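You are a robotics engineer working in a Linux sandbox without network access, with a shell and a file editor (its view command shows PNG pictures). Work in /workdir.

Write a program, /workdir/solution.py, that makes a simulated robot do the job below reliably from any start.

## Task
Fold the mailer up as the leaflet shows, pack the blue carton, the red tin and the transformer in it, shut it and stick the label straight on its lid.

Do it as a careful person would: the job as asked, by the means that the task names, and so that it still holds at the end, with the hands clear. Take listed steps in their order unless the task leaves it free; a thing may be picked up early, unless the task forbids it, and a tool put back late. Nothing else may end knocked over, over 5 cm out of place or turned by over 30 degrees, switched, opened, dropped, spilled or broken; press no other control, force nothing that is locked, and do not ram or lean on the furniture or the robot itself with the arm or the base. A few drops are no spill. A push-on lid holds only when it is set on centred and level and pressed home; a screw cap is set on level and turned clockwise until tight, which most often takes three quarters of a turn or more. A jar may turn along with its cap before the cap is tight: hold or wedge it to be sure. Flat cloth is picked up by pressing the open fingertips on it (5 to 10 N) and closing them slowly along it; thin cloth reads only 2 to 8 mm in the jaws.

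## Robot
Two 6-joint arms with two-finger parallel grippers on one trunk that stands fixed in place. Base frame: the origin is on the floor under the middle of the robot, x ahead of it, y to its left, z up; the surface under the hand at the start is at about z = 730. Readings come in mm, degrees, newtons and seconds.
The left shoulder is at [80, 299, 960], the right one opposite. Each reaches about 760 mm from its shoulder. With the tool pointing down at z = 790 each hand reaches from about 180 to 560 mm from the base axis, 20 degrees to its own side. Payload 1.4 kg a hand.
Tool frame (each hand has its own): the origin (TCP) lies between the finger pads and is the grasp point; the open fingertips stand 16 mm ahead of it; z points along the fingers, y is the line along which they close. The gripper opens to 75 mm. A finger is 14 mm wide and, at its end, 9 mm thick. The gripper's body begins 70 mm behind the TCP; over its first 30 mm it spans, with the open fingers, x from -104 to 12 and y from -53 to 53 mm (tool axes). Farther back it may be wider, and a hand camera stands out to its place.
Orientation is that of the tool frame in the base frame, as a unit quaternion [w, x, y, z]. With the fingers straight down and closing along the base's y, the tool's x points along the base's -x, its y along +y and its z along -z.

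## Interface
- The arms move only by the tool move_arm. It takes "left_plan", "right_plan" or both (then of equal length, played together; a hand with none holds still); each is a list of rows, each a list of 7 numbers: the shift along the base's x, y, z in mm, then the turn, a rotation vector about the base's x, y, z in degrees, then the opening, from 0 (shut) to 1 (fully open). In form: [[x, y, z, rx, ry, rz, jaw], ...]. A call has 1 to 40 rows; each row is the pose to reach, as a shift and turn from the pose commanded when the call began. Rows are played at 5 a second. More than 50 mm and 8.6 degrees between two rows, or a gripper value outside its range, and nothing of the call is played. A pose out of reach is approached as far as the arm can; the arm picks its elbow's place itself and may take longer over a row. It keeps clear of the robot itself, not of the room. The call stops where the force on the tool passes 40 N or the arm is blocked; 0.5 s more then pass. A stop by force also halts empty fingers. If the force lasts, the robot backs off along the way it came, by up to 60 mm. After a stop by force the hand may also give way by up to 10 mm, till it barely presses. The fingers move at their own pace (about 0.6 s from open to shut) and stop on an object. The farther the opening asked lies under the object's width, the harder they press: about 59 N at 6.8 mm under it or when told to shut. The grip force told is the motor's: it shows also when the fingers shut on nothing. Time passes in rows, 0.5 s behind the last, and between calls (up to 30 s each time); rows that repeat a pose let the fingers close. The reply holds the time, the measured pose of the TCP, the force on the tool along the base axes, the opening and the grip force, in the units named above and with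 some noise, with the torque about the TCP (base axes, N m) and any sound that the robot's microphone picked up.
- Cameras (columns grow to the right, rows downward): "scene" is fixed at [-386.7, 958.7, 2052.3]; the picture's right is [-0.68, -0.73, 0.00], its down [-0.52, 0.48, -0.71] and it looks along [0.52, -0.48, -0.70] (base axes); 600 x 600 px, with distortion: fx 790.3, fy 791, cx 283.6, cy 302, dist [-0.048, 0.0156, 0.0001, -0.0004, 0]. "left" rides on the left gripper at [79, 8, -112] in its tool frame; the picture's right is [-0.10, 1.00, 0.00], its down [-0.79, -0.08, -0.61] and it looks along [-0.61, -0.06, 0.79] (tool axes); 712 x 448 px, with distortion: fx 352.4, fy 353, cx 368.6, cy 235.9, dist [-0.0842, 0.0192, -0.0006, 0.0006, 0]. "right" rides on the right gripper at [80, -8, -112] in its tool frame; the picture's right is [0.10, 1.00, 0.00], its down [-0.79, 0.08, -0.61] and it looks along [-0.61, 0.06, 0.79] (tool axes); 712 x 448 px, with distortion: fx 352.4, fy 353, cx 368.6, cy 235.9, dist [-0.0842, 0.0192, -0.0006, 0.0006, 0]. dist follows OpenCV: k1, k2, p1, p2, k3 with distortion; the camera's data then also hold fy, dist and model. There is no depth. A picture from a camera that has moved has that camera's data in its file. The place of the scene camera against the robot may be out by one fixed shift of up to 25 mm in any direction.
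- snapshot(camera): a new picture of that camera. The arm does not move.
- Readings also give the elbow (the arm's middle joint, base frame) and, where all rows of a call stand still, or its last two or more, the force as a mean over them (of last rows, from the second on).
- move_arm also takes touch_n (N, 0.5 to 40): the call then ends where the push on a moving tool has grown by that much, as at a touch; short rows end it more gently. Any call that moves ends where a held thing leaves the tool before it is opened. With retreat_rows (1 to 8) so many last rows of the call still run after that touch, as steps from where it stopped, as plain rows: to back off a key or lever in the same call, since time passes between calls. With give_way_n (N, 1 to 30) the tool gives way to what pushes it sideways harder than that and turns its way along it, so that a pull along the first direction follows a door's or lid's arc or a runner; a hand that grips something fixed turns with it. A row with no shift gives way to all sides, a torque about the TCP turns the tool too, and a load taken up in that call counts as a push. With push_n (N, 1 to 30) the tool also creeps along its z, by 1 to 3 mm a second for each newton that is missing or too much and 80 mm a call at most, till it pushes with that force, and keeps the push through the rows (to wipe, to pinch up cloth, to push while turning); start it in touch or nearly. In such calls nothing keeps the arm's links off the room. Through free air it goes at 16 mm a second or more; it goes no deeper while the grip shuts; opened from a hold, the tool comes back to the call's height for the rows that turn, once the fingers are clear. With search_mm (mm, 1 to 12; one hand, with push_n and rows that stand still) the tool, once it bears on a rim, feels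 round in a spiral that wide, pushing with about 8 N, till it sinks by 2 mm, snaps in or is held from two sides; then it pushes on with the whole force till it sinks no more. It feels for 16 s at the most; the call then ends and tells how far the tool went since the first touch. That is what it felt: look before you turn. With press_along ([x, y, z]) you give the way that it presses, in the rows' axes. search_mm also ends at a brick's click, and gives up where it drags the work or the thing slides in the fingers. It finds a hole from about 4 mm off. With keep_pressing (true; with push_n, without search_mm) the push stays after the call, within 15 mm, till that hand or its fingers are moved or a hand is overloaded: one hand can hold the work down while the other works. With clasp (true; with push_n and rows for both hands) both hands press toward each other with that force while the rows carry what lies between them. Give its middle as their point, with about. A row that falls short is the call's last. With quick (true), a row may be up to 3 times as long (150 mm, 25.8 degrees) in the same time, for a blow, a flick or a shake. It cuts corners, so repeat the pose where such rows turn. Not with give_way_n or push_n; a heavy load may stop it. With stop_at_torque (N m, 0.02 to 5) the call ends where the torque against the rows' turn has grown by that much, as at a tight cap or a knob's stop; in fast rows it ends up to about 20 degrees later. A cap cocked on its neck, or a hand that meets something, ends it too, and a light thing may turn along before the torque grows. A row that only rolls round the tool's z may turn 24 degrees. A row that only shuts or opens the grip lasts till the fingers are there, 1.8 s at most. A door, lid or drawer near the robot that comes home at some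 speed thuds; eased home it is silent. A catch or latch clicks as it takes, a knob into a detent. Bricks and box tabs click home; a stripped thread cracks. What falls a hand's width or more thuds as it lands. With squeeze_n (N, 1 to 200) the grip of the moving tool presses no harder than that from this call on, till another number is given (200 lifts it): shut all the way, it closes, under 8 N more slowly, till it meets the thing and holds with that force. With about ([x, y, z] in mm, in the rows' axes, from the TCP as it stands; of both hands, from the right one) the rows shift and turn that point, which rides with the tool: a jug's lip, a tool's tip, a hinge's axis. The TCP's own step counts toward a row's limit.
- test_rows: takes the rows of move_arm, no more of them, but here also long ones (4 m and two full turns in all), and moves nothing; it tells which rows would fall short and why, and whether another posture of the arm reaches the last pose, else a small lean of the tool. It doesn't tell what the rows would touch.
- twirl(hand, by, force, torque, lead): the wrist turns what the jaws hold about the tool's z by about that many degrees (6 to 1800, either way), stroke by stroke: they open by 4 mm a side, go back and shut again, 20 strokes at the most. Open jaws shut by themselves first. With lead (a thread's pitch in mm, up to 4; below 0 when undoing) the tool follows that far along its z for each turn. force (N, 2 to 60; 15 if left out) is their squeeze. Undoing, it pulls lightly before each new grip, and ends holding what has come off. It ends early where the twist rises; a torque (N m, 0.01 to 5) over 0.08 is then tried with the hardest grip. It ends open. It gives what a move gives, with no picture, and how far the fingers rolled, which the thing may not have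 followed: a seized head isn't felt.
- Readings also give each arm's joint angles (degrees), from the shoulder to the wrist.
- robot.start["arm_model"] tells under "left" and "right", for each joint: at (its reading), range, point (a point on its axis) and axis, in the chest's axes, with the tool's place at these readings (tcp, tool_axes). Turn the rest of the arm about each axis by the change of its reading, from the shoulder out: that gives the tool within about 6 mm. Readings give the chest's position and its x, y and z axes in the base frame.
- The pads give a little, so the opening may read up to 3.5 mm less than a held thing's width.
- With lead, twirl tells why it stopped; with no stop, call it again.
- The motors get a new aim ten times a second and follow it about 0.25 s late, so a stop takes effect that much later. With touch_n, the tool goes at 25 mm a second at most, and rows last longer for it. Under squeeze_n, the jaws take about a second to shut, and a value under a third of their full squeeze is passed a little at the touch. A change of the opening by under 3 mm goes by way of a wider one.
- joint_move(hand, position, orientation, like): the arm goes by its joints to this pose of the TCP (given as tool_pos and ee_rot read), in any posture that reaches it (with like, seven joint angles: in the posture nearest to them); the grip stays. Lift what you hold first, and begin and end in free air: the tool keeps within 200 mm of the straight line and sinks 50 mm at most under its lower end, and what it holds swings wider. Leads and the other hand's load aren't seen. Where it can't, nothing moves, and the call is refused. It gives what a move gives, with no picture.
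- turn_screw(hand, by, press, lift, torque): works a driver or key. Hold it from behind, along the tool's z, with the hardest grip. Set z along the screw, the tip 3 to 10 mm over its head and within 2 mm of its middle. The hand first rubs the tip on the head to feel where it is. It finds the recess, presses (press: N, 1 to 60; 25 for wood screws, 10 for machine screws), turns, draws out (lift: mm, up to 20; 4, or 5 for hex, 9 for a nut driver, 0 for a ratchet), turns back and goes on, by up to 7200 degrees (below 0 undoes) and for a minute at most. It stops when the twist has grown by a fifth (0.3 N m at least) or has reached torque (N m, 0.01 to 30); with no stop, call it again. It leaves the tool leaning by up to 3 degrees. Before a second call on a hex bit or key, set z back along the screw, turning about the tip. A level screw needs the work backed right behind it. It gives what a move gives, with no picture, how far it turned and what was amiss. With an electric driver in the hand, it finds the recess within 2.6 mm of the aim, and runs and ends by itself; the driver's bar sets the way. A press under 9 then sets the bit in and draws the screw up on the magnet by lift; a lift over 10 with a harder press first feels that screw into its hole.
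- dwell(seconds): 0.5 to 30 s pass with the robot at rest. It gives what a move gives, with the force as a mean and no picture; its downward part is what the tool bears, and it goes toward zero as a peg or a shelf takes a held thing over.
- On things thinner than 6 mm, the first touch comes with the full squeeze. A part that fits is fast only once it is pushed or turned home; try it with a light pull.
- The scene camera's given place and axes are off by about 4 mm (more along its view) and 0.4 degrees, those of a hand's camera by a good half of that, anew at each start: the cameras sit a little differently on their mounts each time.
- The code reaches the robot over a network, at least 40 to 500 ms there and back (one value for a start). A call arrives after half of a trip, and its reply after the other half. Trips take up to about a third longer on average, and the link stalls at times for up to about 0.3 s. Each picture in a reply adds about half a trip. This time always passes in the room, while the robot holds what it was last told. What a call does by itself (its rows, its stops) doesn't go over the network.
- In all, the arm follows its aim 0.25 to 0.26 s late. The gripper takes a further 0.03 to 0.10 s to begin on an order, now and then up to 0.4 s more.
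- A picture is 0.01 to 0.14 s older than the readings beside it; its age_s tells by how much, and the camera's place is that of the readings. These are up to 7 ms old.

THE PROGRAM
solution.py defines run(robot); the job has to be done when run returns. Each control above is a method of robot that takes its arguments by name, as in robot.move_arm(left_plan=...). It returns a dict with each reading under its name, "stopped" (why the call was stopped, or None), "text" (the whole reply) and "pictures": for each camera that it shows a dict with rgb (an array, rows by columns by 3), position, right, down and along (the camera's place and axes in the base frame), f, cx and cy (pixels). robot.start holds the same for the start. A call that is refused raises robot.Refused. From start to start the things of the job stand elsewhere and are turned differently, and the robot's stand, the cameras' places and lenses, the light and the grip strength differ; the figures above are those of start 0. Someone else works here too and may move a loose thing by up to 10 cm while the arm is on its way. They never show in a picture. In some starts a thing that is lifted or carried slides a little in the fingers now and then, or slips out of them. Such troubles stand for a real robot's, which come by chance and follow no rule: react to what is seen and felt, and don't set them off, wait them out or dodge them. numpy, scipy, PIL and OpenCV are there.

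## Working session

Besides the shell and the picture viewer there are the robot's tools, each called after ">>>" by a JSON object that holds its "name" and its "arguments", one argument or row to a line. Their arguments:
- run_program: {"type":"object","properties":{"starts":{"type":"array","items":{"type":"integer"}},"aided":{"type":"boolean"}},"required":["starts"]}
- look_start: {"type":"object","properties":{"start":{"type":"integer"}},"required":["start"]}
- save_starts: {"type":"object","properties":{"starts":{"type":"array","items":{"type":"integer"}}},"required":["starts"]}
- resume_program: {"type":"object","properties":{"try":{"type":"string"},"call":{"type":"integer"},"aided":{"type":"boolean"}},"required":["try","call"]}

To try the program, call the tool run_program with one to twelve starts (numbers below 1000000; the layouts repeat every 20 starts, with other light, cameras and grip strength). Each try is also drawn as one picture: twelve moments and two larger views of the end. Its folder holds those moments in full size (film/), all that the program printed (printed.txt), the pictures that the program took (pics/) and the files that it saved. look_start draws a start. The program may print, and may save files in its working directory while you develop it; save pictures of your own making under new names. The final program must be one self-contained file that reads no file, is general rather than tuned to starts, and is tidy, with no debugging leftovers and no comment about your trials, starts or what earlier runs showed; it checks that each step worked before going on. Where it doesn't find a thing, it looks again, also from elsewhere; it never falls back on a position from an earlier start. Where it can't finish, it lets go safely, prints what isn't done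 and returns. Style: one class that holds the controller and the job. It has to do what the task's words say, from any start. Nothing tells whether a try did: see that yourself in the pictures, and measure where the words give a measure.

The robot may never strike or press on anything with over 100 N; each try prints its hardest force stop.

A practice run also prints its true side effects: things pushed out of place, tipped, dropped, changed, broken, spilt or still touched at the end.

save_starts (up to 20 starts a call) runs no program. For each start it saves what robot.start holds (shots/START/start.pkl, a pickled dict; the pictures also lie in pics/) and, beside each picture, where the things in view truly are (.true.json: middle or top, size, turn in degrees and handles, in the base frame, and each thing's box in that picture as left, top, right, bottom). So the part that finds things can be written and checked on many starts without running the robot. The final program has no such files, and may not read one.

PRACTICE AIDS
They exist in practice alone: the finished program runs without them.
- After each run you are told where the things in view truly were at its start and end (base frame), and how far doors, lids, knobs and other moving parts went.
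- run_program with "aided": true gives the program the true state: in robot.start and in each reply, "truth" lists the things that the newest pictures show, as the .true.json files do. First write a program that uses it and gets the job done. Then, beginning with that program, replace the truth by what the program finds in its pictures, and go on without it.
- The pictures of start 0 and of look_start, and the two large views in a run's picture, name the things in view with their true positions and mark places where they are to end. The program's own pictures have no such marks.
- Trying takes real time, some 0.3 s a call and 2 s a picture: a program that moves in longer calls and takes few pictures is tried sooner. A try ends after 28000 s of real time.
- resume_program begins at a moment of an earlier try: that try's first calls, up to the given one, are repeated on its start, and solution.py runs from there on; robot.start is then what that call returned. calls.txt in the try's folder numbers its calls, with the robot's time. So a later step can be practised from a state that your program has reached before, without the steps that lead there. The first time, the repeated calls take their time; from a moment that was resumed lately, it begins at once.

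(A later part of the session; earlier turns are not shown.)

```bash
cd /workdir; cat dev/devkit.py | head -330
```

```text
import pickle, os, sys, time
np.set_printoptions(precision=1, suppress=True, linewidth=170)
SHORT = {'mailer front wall':'F','mailer back wall':'B','mailer lid':'lid','mailer tuck flap':'flap','mailer left lid wing':'wL','mailer right lid wing':'wR',
 'mailer left front ear':'eFL','mailer right front ear':'eFR','mailer left back ear':'eBL','mailer right back ear':'eBR',
 'mailer left outer wall':'oL','mailer left wall top':'tL','mailer left inner wall':'iL','mailer right outer wall':'oR','mailer right wall top':'tR','mailer right inner wall':'iR'}
class Count:
    def __init__(s, r): s.r = r; s.n = 0; s.start = r.start; s.Refused = r.Refused
    def __getattr__(s, k):
        f = getattr(s.r, k)
        def g(**kw):
            s.n += 1
            r = f(**kw)
            if k != 'snapshot':
                extra = [l for l in r['text'].split('\n') if l and not l.startswith(('clock', 'left_', 'right_', 'chest', 'left joints', 'right joints', 'stops so far'))]
                if extra: print('   ! #%d' % s.n, ' | '.join(extra).replace('hand out of reach, approached as far as the arm can','SHORT').replace('; the commanded pose is now the measured one','')[:200])
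            return r
        return g
class Dev(Packer):
    def __init__(self, robot, path=None):
        if path: self.robot = Count(robot); self.state = robot.start; self.views = []; self.goal = dict.fromkeys(HANDS); self.load(path); self.robot.n = self.ncalls
        else: super().__init__(Count(robot))
    KEEP = ('error', 'command', 'jaw', 'box', 'model', 'chest')
    def save(self, name):
        self.state = self.robot.dwell(seconds=0.5); self.ncalls = self.robot.n
        pickle.dump(self.dump(), open(name + '.pkl', 'wb'))
        print('saved', name, 'call', self.ncalls, 'clock', self.state['clock'])
    def dump(self):
        return {**{k: v for k, v in self.__dict__.items() if k not in ('robot', 'state', 'views')}, 'goal': {h: g and tuple(g) for h, g in self.goal.items()}}
    def load(self, path):
        self.__dict__.update(pickle.load(open(path, 'rb'))); self.goal = {h: g and Waypoint(*g) for h, g in self.goal.items()}
        for h in HANDS:
            if np.linalg.norm(self.command[h][0] - self.read_pose(h)[0]) > (60 if self.state[h + '_wrist_force'][2] > 12 else 8): self.command[h] = self.read_pose(h); self.goal[h] = None; print('RESYNC', h)
    def play(self, rows, **o):
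        ok = super().play(rows, **o)
        extra = [l for l in self.state['text'].split('\n') if not l.startswith(('clock', 'left_', 'right_', 'chest', 'left joints', 'right joints'))]
        if 0: print('   !', self.state['clock'], ' | '.join(extra).replace('hand out of reach, approached as far as the arm can','SHORT')[:200])
        if not ok and getattr(self,'strict',True) and 'touch_n' not in o: self.show('ABORT', hands=HANDS); raise RuntimeError('stop')
        return ok
    def truth(self, snap=None):
        r = self.robot.snapshot(camera=snap) if snap else self.state
        return {t['name']: t for t in r.get('truth', [])}
    def show(self, tag='', snap=None, hands=()):
        T = self.truth(snap); s = '%s #%d' % (tag, self.robot.n)
        if 'mailer' in T:
            m = (*np.array(T['mailer']['centre']).astype(int).tolist(), T['mailer']['yaw'] + 90, T['mailer']['tilt'])
            if m != getattr(self, 'lastm', None): s += ' M(%d,%d,%d) y%g t%g' % m
            self.lastm = m
        s += ' ' + ' '.join('%s=%.3g' % (v, T[k]['now']) for k, v in SHORT.items() if k in T and abs(T[k]['now'] - self.__dict__.setdefault('lasta', {}).get(k, 0)) >= 0.7)
        self.lasta.update({k: T[k]['now'] for k in SHORT if k in T and abs(T[k]['now'] - self.lasta.get(k, 0)) >= 0.7})
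        for h in hands:
            a = self.aim(h); loc = lambda p: (p - self.placed([0, 0, 0])) @ self.turn(z=self.box[2])
            s += ' %s err%s F%s' % (h[0], err(self,h), np.array(self.state[h + '_wrist_force']))
        print(s)
        self.ncalls = self.robot.n
        if not snap: pickle.dump(self.dump(), open('s%d.pkl' % self.ncalls, 'wb'))

def finish():
    sys.stdout.flush()
    if isinstance(sys.stdout, Tee): sys.stdout = sys.__stdout__
class Tee:
    def __init__(s): s.f = open('log.txt', 'w')
    def write(s, t): s.f.write(t); s.f.flush()
    def flush(s): pass
def run(robot):
    import traceback
    old = sys.stdout; sys.stdout = Tee()
    t0 = time.time()
    try: main(robot)
    except Exception: print('\n'.join(l for l in traceback.format_exc().split('\n') if '~~' not in l and '^^' not in l)[-700:])
    print('real %.0f s' % (time.time() - t0)); sys.stdout = old

c=lambda a:np.cos(np.radians(a)); s=lambda a:np.sin(np.radians(a))
def W(d,p,R,jaw=0.,local=(0,0,16),f=(0,0,0)):
    R=d.turn(z=d.box[2])@R
    return d.placed(p)-R@np.array(local,float),R,jaw,d.turn(z=d.box[2])@np.array(f,float)
Z=np.array([0,0,1.])
def ori(lean,toward,yaw): return Packer.turn(-lean*s(toward),lean*c(toward),0)@Packer.turn(z=yaw)@DOWN
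def LOC(d,h,L=(0,0,16)):
    p,R=d.pose(h); return (p+R@np.array(L,float)-d.placed([0,0,0]))@d.turn(z=d.box[2])
def mv(d,h,path,**k): return d.move(**{h:path},**k)
def hold(d,h,xy,R,depth=3):
    mv(d,h,[W(d,[*xy,70],R)]); d.settle(h,W(d,[*xy,12],R)); mv(d,h,[W(d,[*xy,-depth],R)],step=3,hold=1)
def board(d,h,xy,R,J,L):
    d.settle(h,W(d,[*xy,6],R,J,L)); mv(d,h,[W(d,[*xy,-2.5],R,J,L)],step=2,hold=1)
    return LOC(d,h,L)[2]

from scipy.spatial.transform import Slerp
def mixR(keys,a):
    xs=sorted(keys); return Slerp(xs,Rotation.from_matrix([keys[x] for x in xs]))(np.clip(a,xs[0],xs[-1])).as_matrix()

sys.path.insert(0,'/workdir/dev')
from plan import frames,on,PAN
def ear_lift(d,h,x,top=45):
    fwd=10 if x>0 else -14
    g=SIDE[h]; R=d.turn(x=-2*g)@d.turn(y=-fwd)@DOWN; L=(7*np.sign(fwd),-7.5*g,16)
    P=lambda y,z: W(d,[x,g*y,z],R,0,L)
    mv(d,h,[P(150,70)]); z0=board(d,h,(x,g*150),R,0,L)
    mv(d,h,[P(150,z0-.5),P(137,z0-.5)],step=3,hold=1); d.show('z0=%.1f push %s'%(z0,LOC(d,h,L)))
    mv(d,h,[P(90+56*c(a)-9,z0+56*s(a)-min(4,a/8)) for a in np.arange(3,top+1,3)]); d.show('ear up')
    mv(d,h,[P(158,56*s(top)-4),P(160,70)]); d.show('released')
    return z0
def pinch(d,ear,A,rho,jaw,u=36,v=36,n=0):
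    g=1 if ear[2]=='L' else -1; sx=-1 if ear[1]=='F' else 1
    R,t=frames(A)[ear]; G=R@np.array([sx*(59+u),g*(90+v),1.3+n])+t
    z=-R@np.array([sx*s(rho),g*c(rho),0]); y=-R[:,2]*g
    return W(d,G,np.array([np.cross(y,z),y,z]).T,jaw,(0,0,8))
def hold(d,h,xy,R,force=26,z=2.6,over=80):
    L=min(((x,y,16) for x in(-6,7) for y in(-7.5,7.5)),key=lambda p:(R@p)[2])
    P=lambda z:W(d,[*xy,z],R,0,L)
    mv(d,h,[P(over),P(z+20)]); mv(d,h,[P(z+5)],step=8,hold=1); f0=d.state[h+'_wrist_force'][2]
    depth=3
    for _ in range(4):
        mv(d,h,[P(z-depth)],step=3,hold=1); f=d.state[h+'_wrist_force'][2]
        if f>force-4: break
        depth+=min(4,(force-f)/4.5)
    print('hold depth %.1f f %.1f f0 %.1f'%(depth,f,f0))
def lag(d,h):
    return d.aim(h)[0]-d.pose(h)[0]
def track(d,h,fn,angles,chunk=3,cap=18,tag='',gain=1.,**k):
    off=np.zeros(3)
    for i in range(0,len(angles),chunk):
        part=angles[i:i+chunk]
        mv(d,h,[(p+off,R,J) for p,R,J,_ in map(fn,part)],**k); d.show('%s %d'%(tag,part[-1]),hands=[h])
        off=gain*lag(d,h); off*=min(1,cap/np.linalg.norm(off))
def nudge(d,h,v):
    p,R=d.aim(h); mv(d,h,[(p+d.turn(z=d.box[2])@np.array(v,float),R,d.jaw[h])])
def ear_pinch(d,h,e,rho,angles):
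    w=e[1]; g=SIDE[h]; sx=-1 if w=='F' else 1
    ear_lift(d,h,80*sx,54)
    A={e:50}; J=36/75; r0=rho(0)
    R=d.turn(z=-d.box[2])@pinch(d,e,A,r0,J)[1]; L=(0,18*g,16)
    x=sx*(95-8*s(r0))
    P=lambda y,z: W(d,[x,g*y,z],R,J,L)
    mv(d,h,[P(156,50)]); d.settle(h,P(154,11),tries=1)
    mv(d,h,[P(139,11),P(132,14),pinch(d,e,A,r0,J,n=15),pinch(d,e,A,r0,.2,n=5)],step=6); d.show('lifted')
    mv(d,h,[pinch(d,e,A,r0,0)],hold=4,squeeze_n=18); d.show('pinched w%.1f g%.0f'%(d.state[h+'_width'],d.state[h+'_grasp_force']),hands=[h])
    track(d,h,lambda a:pinch(d,e,{w:a,e:50},rho(a),0),angles,tag=w)
    d.state=d.robot.dwell(seconds=2); d.show('dwelt w%.1f g%.0f'%(d.state[h+'_width'],d.state[h+'_grasp_force']),hands=HANDS)
    a=angles[-1]*.5
    mv(d,h,[pinch(d,e,{w:a+8,e:50},rho(a),0),pinch(d,e,{w:a,e:45},rho(a),.3),pinch(d,e,{w:a,e:45},rho(a),.4,u=36+40*s(rho(a)),v=76)],step=10); d.show('away',hands=HANDS)
def hold(d,h,xy,R,force=28,z=2.6,over=80,side=(0,0)):
    L=min(((x,y,16) for x in(-6,7) for y in(-7.5,7.5)),key=lambda p:(R@p)[2])
    P=lambda z:W(d,[*xy,z],R,0,L)
    mv(d,h,[P(over),P(z+20),P(z+12),P(z+6)],hold=1)
    mv(d,h,[P(z-4)],step=3,hold=1); press(d,h,force,side)
def press(d,h,force=28,side=(0,0)):
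    for _ in range(5):
        miss=np.array([-side[0],-side[1],force])-d.state[h+'_wrist_force']
        if abs(miss[2])<3.5 and np.abs(miss[:2]).max()<2.5: break
        p,R=d.aim(h); mv(d,h,[(p-np.clip(miss/[.8,.8,4],-8,8)*[1,1,1].__mul__(1),R,0)],step=3,hold=1)
        print('  press lag',lag(d,h),d.state[h+'_wrist_force'])
def logk(d,h):
    q=d.joints(h); qc=d.solve(h,*d.command[h],q)[0]; p,r,pts,ax=d.chain(h,q)
    f=np.array(d.state[h+'_wrist_force']); m=np.array(d.state[h+'_moment'])
    tau=np.cross(ax,(p-pts)/1000)@f+ax@m
    open('k.txt','a').write(' '.join('%.5f'%v for v in np.r_[h=='left',qc-q,tau])+'\n')
_play=Dev.play
def play2(self,rows,**o):
    ok=_play(self,rows,**o)
    if ok:
        for h in rows[0]: logk(self,h)
    return ok
Dev.play=play2

def hold(d,h,xy,R,force=26,z=2.6,over=80,side=(0,0)):
    L=min(((x,y,16) for x in(-6,7) for y in(-7.5,7.5)),key=lambda p:(R@p)[2])
    P=lambda z,f=(0,0,0):W(d,[*xy,z],R,0,L,f)
    mv(d,h,[P(over),P(z+20),P(z+12),P(z+5),P(z+2),P(z-1),P(z-2,(0,0,-6)),P(z-2-force*.15,(*side,-force))],hold=1)
    print('  hold',LOC(d,h,L),d.state[h+'_wrist_force'])
def err(d,h):
    g=d.goal[h]; p,R=d.pose(h)
    return (g.pos+16*g.rot[:,2]-p-16*R[:,2])@d.turn(z=d.box[2]) if g else np.zeros(3)
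LONG={v:k for k,v in SHORT.items()}
def ang(d,k): return d.lasta.get(LONG[k],0)
from plan import earpt,rollpose,ROLL
def sync(d,cam='left'):
    T=d.truth(cam); m=T['mailer']; d.box=np.array([*m['centre'][:2],m['yaw']+90.]); d.goal=dict.fromkeys(HANDS)
    d.lasta.update({k:T[k]['now'] for k in SHORT if k in T})
def AA(d): return {v:d.lasta.get(k,0) for k,v in SHORT.items()}
def fold_ear(d,h,e,top=160):
    A={'F':ang(d,'F'),'B':ang(d,'B')}; g=SIDE[h]; back=e[1]=='B'
    K={('right',0):{0:ori(52,270,90),160:ori(52,270,90)},('right',1):{10:ori(56,266,85),70:ori(52,252,85)},
       ('left',0):{0:ori(28,90,75),160:ori(28,90,75)},('left',1):{40:ori(28,90,75),130:ori(32,130,70)}}[h,back]
    def P(psi,k=1,r=42,up=0):
        Rf=frames({**A,e:psi})[e][0]
        return W(d,earpt(e,A,psi,r=r)+[0,0,up],mixR(K,psi),0,(0,0,12),k*np.interp(psi,[0,30,160],[0,1.2,3.3])*Rf[:,2])
    mv(d,h,[P(-12,0,90,70),P(-12,0,80),P(-12,0,44)]); d.show('at',hands=[h])
    for part in ((0,15,30,45,60,75,90),range(100,top+1,12)):
        mv(d,h,[P(a) for a in part],hold=1); d.show('%s %d'%(e,part[-1]),hands=[h])
    mv(d,h,[P(140,.5),P(120,.2),P(100,0),P(80,0),P(60,0),P(40,0,50,10)]); d.show('rel',hands=[h])
def roll(d,h):
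    g=SIDE[h]
    def P(o,phi,k=1,gap=0,jaw=None):
        fwd=np.interp(o+phi,[0,120],[16,22 if g>0 else 18]); p,R,J,L,A=rollpose(g,o,phi,fwd=fwd,gap=gap)
        tot=o+phi; n=frames(A)['iL' if g>0 else 'iR'][0][:,2]
        f=np.array([0,-g*np.interp(tot,[0,40,90,140],[5,4,2,0]),0])+n*np.interp(tot,[60,120,150,175],[0,2,2,0])
        return W(d,p-[0,0,np.interp(tot,[0,30,70,110],[2,5,6,0])],R,J if jaw is None else jaw,L,f*k)
    R=d.turn(y=-16)@d.turn(x=-2*g)@DOWN; L=(7,-7.5*g,16)
    S=lambda y,z,f=0:W(d,[0,g*y,z],R,0,L,(0,-g*f,0))
    mv(d,h,[S(200,110),S(222,60)]); z0=board(d,h,(0,222*g),R,0,L)
    mv(d,h,[S(222,z0-1),S(215,z0-1,5),S(215,z0-1,5)]+[S(93+122.6*c(a),z0+122.6*s(a)-a/8,5) for a in (2,5,10,16)],step=10); d.show('first',hands=[h])
    mv(d,h,[S(214,15,3),S(220,4),S(223,2),S(223,z0-2.5)],hold=1); d.show('down')
    mv(d,h,[S(221,z0-1),S(215,z0-1,5)]+[S(93+122.6*c(a),z0+122.6*s(a)-1.5,5) for a in (2,5,10)],step=10)
    for part in (ROLL[2:5],ROLL[5:7],ROLL[7:9],ROLL[9:11],ROLL[11:13],ROLL[13:15]):
        mv(d,h,[P(*q) for q in part],step=12); d.show('%s'%(part[-1],),hands=[h])
        if part[-1][1] in (90,): d.look('scene'); d.look('left' if g<0 else 'right')
    mv(d,h,[P(90,180),P(90,180,jaw=0)],hold=4); d.show('squeezed w%.1f'%d.state[h+'_width'],hands=[h])
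    p,R,J,f=P(90,180,jaw=.45); mv(d,h,[(p,R,J),(p,R,J),(p-90*R[:,2],R,J)]); d.show('off')
def hold(d,h,xy,R,force=22,z=2.6,over=80):
    L=min(((x,y,16) for x in(-6,7) for y in(-7.5,7.5)),key=lambda p:(R@p)[2])
    P=lambda z,f=0:W(d,[*xy,z],R,0,L,(0,0,-f))
    mv(d,h,[P(over),P(z+20),P(z+12),P(z+5),P(z+2),P(z-1),P(z-2,force*.7)],hold=1); depth=2
    for _ in range(4):
        f=d.state[h+'_wrist_force'][2]; print('  hold',LOC(d,h,L),d.state[h+'_wrist_force'])
        if f>force-4: break
        depth+=(force-f)/5; mv(d,h,[P(z-depth,force*.7)],step=2,hold=1)
from plan import earpose
def fold_ear(d,h,e,top=160):
    A={'F':ang(d,'F'),'B':ang(d,'B')}; g=SIDE[h]
    def P(psi,k=1,r=46,up=0,jaw=None):
        Rf=frames({**A,e:psi})[e][0]; p,R,J,L=earpose(e,A,psi,r)
        return W(d,p+[0,0,up],R,J if jaw is None else jaw,L,k*np.interp(psi,[0,20,160],[0,1.5,2.5])*Rf[:,2])
    mv(d,h,[P(-8,0,90,70),P(-8,0,80),P(-10,0)]); d.show('at',hands=[h])
    for part in ((0,10,20),(32,45),(60,75,90),range(100,top+1,12)):
        mv(d,h,[P(a) for a in part],hold=1); d.show('%s %d'%(e,part[-1]),hands=[h])
        if ang(d,e)<part[-1]-35: d.look('left'); d.look('right'); d.look('scene'); raise RuntimeError('jam')
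    mv(d,h,[P(140,.5),P(120,.2),P(100,0),P(80,0,jaw=0),P(60,0,jaw=0),P(40,0,50,10,jaw=0)]); d.show('rel',hands=[h])
from plan import rot
def fold_ear(d,h,e,top=150):
    A={'F':ang(d,'F'),'B':ang(d,'B')}; g=SIDE[h]
    def P(psi,k=1,r=46,up=0,jaw=None):
        Rf=frames({**A,e:psi})[e][0]; p,R,J,L=earpose(e,A,psi,r)
        return W(d,p+[0,0,up],R,J if jaw is None else jaw,L,k*np.interp(psi,[0,20,160],[0,1.5,2.5])*Rf[:,2])
    p,R,J,f=P(-8,0); sx=1 if e[1]=='B' else -1; mv(d,h,via(d,h,R,J)+[(p+[sx*25,70*g,100],R,J),(p+[sx*28,40*g,45],R,J),(p+[sx*12,8*g,8],R,J),(p,R,J)]); d.show('at',hands=[h])
    for part in ((0,10,20,32,45),(60,75,90),(102,114,126,138,top)):
        mv(d,h,[P(a) for a in part],hold=1); d.show('%s %d'%(e,part[-1]),hands=[h])
        if ang(d,e)<part[-1]-35: d.look('left'); d.look('right'); d.look('scene'); raise RuntimeError('jam')
    u=-10*(g>0); mv(d,h,[P(140,.5,up=u*.2,jaw=0),P(125,.3,up=u*.7,jaw=0),P(110,.1,up=u,jaw=0),P(95,0,up=u,jaw=0),P(78,0,up=u,jaw=0),P(78,0,up=u,jaw=0)]); p,R=d.aim(h); mv(d,h,[(p+[-8,25*g,10],R,0),(p+[-10,45*g,60],R,0)]); d.show('rel',hands=[h])
def roll(d,h):
    g=SIDE[h]; k='L' if g>0 else 'R'
    def P(a,s=1,gap=0,jaw=None):
        p,R,J,L,A=rollpose(g,a,gap=gap); n=frames(A)['i'+k][0][:,2]
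        f=np.array([0,-g*np.interp(a,[0,10,25,55,90],[5,4,3.5,2,0]),0])+n*np.interp(a,[25,60,100,120,240,265],[0,1,2,3,3,0])
        return W(d,p-[0,0,np.interp(a,[0,25,55],[2.5,3,0])],R,J if jaw is None else jaw,L,f*s)
    R=d.turn(y=-16)@d.turn(x=-2*g)@DOWN; L=(7,-7.5*g,16)
    S=lambda y,z,f=0:W(d,[-6,g*y,z],R,0,L,(0,-g*f,0))
    mv(d,h,[S(200,110),S(222,60)]); z0=board(d,h,(-6,222*g),R,0,L)
    mv(d,h,[S(222,z0-1),S(215,z0-1,5),S(215,z0-1,5)]+[S(93+122.6*c(a),z0+122.6*s(a)-a/8,5) for a in (2,5,10,16)],step=10); d.show('first',hands=[h])
    mv(d,h,[S(214,15,3),S(220,4),S(223,2),S(223,z0-2.5)],hold=1); d.show('down')
    mv(d,h,[S(221,z0-1),S(215,z0-1,5)]+[S(93+122.6*c(a),z0+122.6*s(a)-1.5,5) for a in (2,5)],step=10)
    for part in ((9,14,20),(26,32,40),(48,56,70),(80,90),(105,120,135),(150,165,180),(195,210,225),(240,252,262)):
        mv(d,h,[P(q) for q in part],step=12); d.show('%s'%(part[-1],),hands=[h])
        if ang(d,'o'+k)<min(part[-1],90)-35: raise RuntimeError('lost')
        if part[-1] in (180,262): d.look('scene'); d.look(h)
    mv(d,h,[P(270,jaw=.15),P(270,jaw=0)],hold=4); d.show('squeezed w%.1f'%d.state[h+'_width'],hands=[h])
    p,R,J,f=P(270,jaw=.3); mv(d,h,[(p,R,J),(p,R,J),(p-90*R[:,2],R,J)]); d.show('off')
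def chain_tip(o,t,i): return 93+58.5*c(o)+7*c(o+t)+57.1*c(o+t+i), 58.5*s(o)+7*s(o+t)+57.1*s(o+t+i)
def crease_side(d,h):
    g=SIDE[h]
    R=d.turn(y=-16)@d.turn(x=-2*g)@DOWN; L=(7,-7.5*g,16)
    S=lambda y,z,f=0:W(d,[-6,g*y,z],R,0,L,(0,-g*f,0))
    mv(d,h,via(d,h,S(0,0)[1])+[S(222,110),S(222,60)]); z0=board(d,h,(-6,222*g),R,0,L)
    def T(o,t,i,f=5,sink=1.5):
        y,z=chain_tip(o,t,i); return S(y,z0+z-sink,f)
    mv(d,h,[S(222,z0-1),S(215,z0-1,5),S(215,z0-1,5),T(1,1,1),T(3,3,2),T(5,5,4),T(8,7,6)],step=10); d.show('first',hands=[h])
    mv(d,h,[S(214,15,3),S(220,4),S(223,2),S(223,z0-2.5)],hold=1); d.show('down')
    mv(d,h,[S(221,z0-1),S(215,z0-1,5),T(1,1,1),T(3,3,2),T(5,5,4),T(7,10,7),T(8,20,10,4,2.5),T(8,33,12,4,3),T(8,48,14,3,3)],step=10,hold=4); d.show('second',hands=[h])
    mv(d,h,[T(5,38,8,1,3),T(0,27,2,0,3),S(222,26)],step=10); d.show('back',hands=[h])
def roll(d,h):
    g=SIDE[h]; k='L' if g>0 else 'R'
    def P(o,phi,s=1,gap=0,jaw=None,out=0):
        p,R,J,L,A=rollpose(g,o,phi,gap=gap); n=frames(A)['i'+k][0][:,2]
        return W(d,p+[0,g*out,0],R,J if jaw is None else jaw,L,n*np.interp(o+phi,[30,60,130,240,265],[0,2,2.5,3,0]))
    mv(d,h,[P(-7,40,out=40),P(-7,40,out=10)]); d.show('under',hands=[h])
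    for part in (((-5,40),(5,40),(18,40)),((32,40),(46,40),(60,40)),((75,40),(88,42),(90,55)),((90,72),(90,90)),((90,105),(90,120),(90,135)),((90,150),(90,162),(90,172))):
        mv(d,h,[P(*q) for q in part],step=12); d.show('%s'%(part[-1],),hands=[h])
        if ang(d,'o'+k)<min(part[-1][0],90)-35: raise RuntimeError('lost')
        if part[-1][1] in (90,172): d.look('scene'); d.look(h)
    mv(d,h,[P(90,180,jaw=.15),P(90,180,jaw=0)],hold=4); d.show('squeezed w%.1f'%d.state[h+'_width'],hands=[h])
    p,R,J,f=P(90,180,jaw=.3); mv(d,h,[(p,R,J),(p,R,J),(p-90*R[:,2],R,J)]); d.show('off')
def hold_floor(d,h):
    g=SIDE[h]; hold(d,h,(-41,47*g),rot(-2,21*g,-86*g),over=130); d.show('held',hands=[h])
def unhold(d,h):
    g=SIDE[h]; p,R=d.pose(h); mv(d,h,[(p,R,0),(p+[4,0,20],R,0),(p+[4,25*g,90],R,0),(p+[4,110*g,130],R,0)])
def roll(d,h):
    g=SIDE[h]; k='L' if g>0 else 'R'; other=HANDS[g>0]
    def P(o,phi,s=1,gap=2,jaw=None,out=0):
        p,R,J,L,A=rollpose(g,o,phi,gap=gap); n=frames(A)['i'+k][0][:,2]
        f=n*np.interp(o+phi,[30,60,130,240,265],[0,2,2.5,3,0]); f[1]*=np.interp(o+phi,[100,130],[1,0])
        return W(d,p+[0,g*out,0],R,J if jaw is None else jaw,L,f)
    p,R,J,f=P(-4,40,out=26); mv(d,h,[(p-25*R[:,2],R,J),(p,R,J),P(-4,40,out=10)]); d.show('under',hands=[h])
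    for part in (((0,40),(8,40),(18,40),(32,40),(46,40),(60,40)),((75,40),(84,44),(85,55)),((85,72),(85,90)),((85,105),(85,115)),((85,125),(85,135)),((86,150),(88,162),(89,172))):
        mv(d,h,[P(*q) for q in part],step=12); d.show('%s'%(part[-1],),hands=[h])
        if ang(d,'o'+k)<min(part[-1][0],90)-35: raise RuntimeError('lost')
        if part[-1][1]==135: unhold(d,other)
    mv(d,h,[P(90,180,jaw=.15,gap=0),P(90,180,jaw=0,gap=0)],hold=4); d.show('squeezed w%.1f'%d.state[h+'_width'],hands=[h])
    p,R,J,f=P(90,180,jaw=.3,gap=0); mv(d,h,[(p,R,J),(p,R,J),(p-90*R[:,2],R,J)]); d.show('off')
def via(d,h,R,J=0):
    """R: world orientation"""
    p=d.placed([0,SIDE[h]*245,185]); R0=d.aim(h)[1]
    if np.linalg.norm(d.turn_between(R0,R))<50: return []
    return [(p,R0,J),(p,R,J)]
def hold_floor(d,h):
    g=SIDE[h]; R=rot(-2,21*g,-86*g); v=via(d,h,d.turn(z=d.box[2])@R)
    if v: mv(d,h,v)
    hold(d,h,(-41,47*g),R,over=130); d.show('held',hands=[h])
def front_wall(d,top=144):
    h='right'; y=25
    def G(b,f,jaw=0,depth=14,out=0):
        over=max(0,f-122); A={'root':'B','B':b,'F':f}; jaw=max(jaw,(3+over*.45)/75 if over else 0)
        p=on('F',A,(-117.5+depth-out*.7,y-out*.7,0)); n=frames(A)['F'][0][:,2]
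        return W(d,p+[over*.2,0,0],d.turn(y=b+f-over-90)@ori(52,270,90),jaw,(0,max(1.3,37.5*jaw),16),np.array([4,0,-6])*min(1,over/8))
    mv(d,h,[G(52,3,1),G(52,3,.6),G(52,3,.25)]); mv(d,h,[G(52,3,0)],hold=3); d.show('pinched w%.1f'%d.state[h+'_width'],hands=[h])
    p,R=d.pose('left'); mv(d,'left',[(p,R,0),(p-30*R[:,2],R,0),(p-100*R[:,2]+[0,40,40],R,0)]); d.show('off',hands=[h])
    for part in (((45,12),(35,28),(25,45),(15,63),(6,80),(0,90)),((0,100),(0,112),(0,122)),((0,127),(0,132),(0,138),(0,top))):
        mv(d,h,[G(b,f) for b,f in part]); d.show('%s'%(part[-1],),hands=[h])
        if part[-1][1]==122: follow(d,h)
    d.state=d.robot.dwell(seconds=8); d.show('held',hands=[h])
    mv(d,h,[G(0,f) for f in (138,130,123)]+[G(0,f,.08) for f in (112,100,90)]+[G(0,84,.2),G(0,82,.2),G(0,82,.2,out=50),G(0,85,.2,out=110)]); d.show('released',hands=[h])
    mv(d,h,[d.park_pose(h)]); d.show('F',snap='scene')
def back_wall(d,top=145):
    h='left'
    def E(B,a,jaw,out=0,ss=42):
        over=max(0,a-122); jaw=max(jaw,(3+over*.45)/75 if over else 0); n=frames({'B':B})['B'][0][:,2]
        p=on('eBL',{'B':B},(59+ss,108+out,1.3-1.3*(over>0)))
        return W(d,p-[over*.2,0,0],d.turn(y=90-a+over)@ori(32,90,90),jaw,(0,-37.5*jaw*(over>0),16),np.array([-4,0,-6])*min(1,over/8))
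    q=E(40,80,1,60); mv(d,h,via(d,h,q[1],1)+[(q[0]+[0,0,60],*q[1:]),E(45,72,.8,40),E(45,72,.8,0)],hold=1); d.show('straddle',hands=[h])
    mv(d,h,[E(45,72,.5),E(45,72,.3),E(50,72,.2),E(56,72,.14),E(62,72,.1),E(68,72,.06),E(72,72,0)],hold=3); d.show('pinched w%.1f'%d.state[h+'_width'],hands=[h])
```

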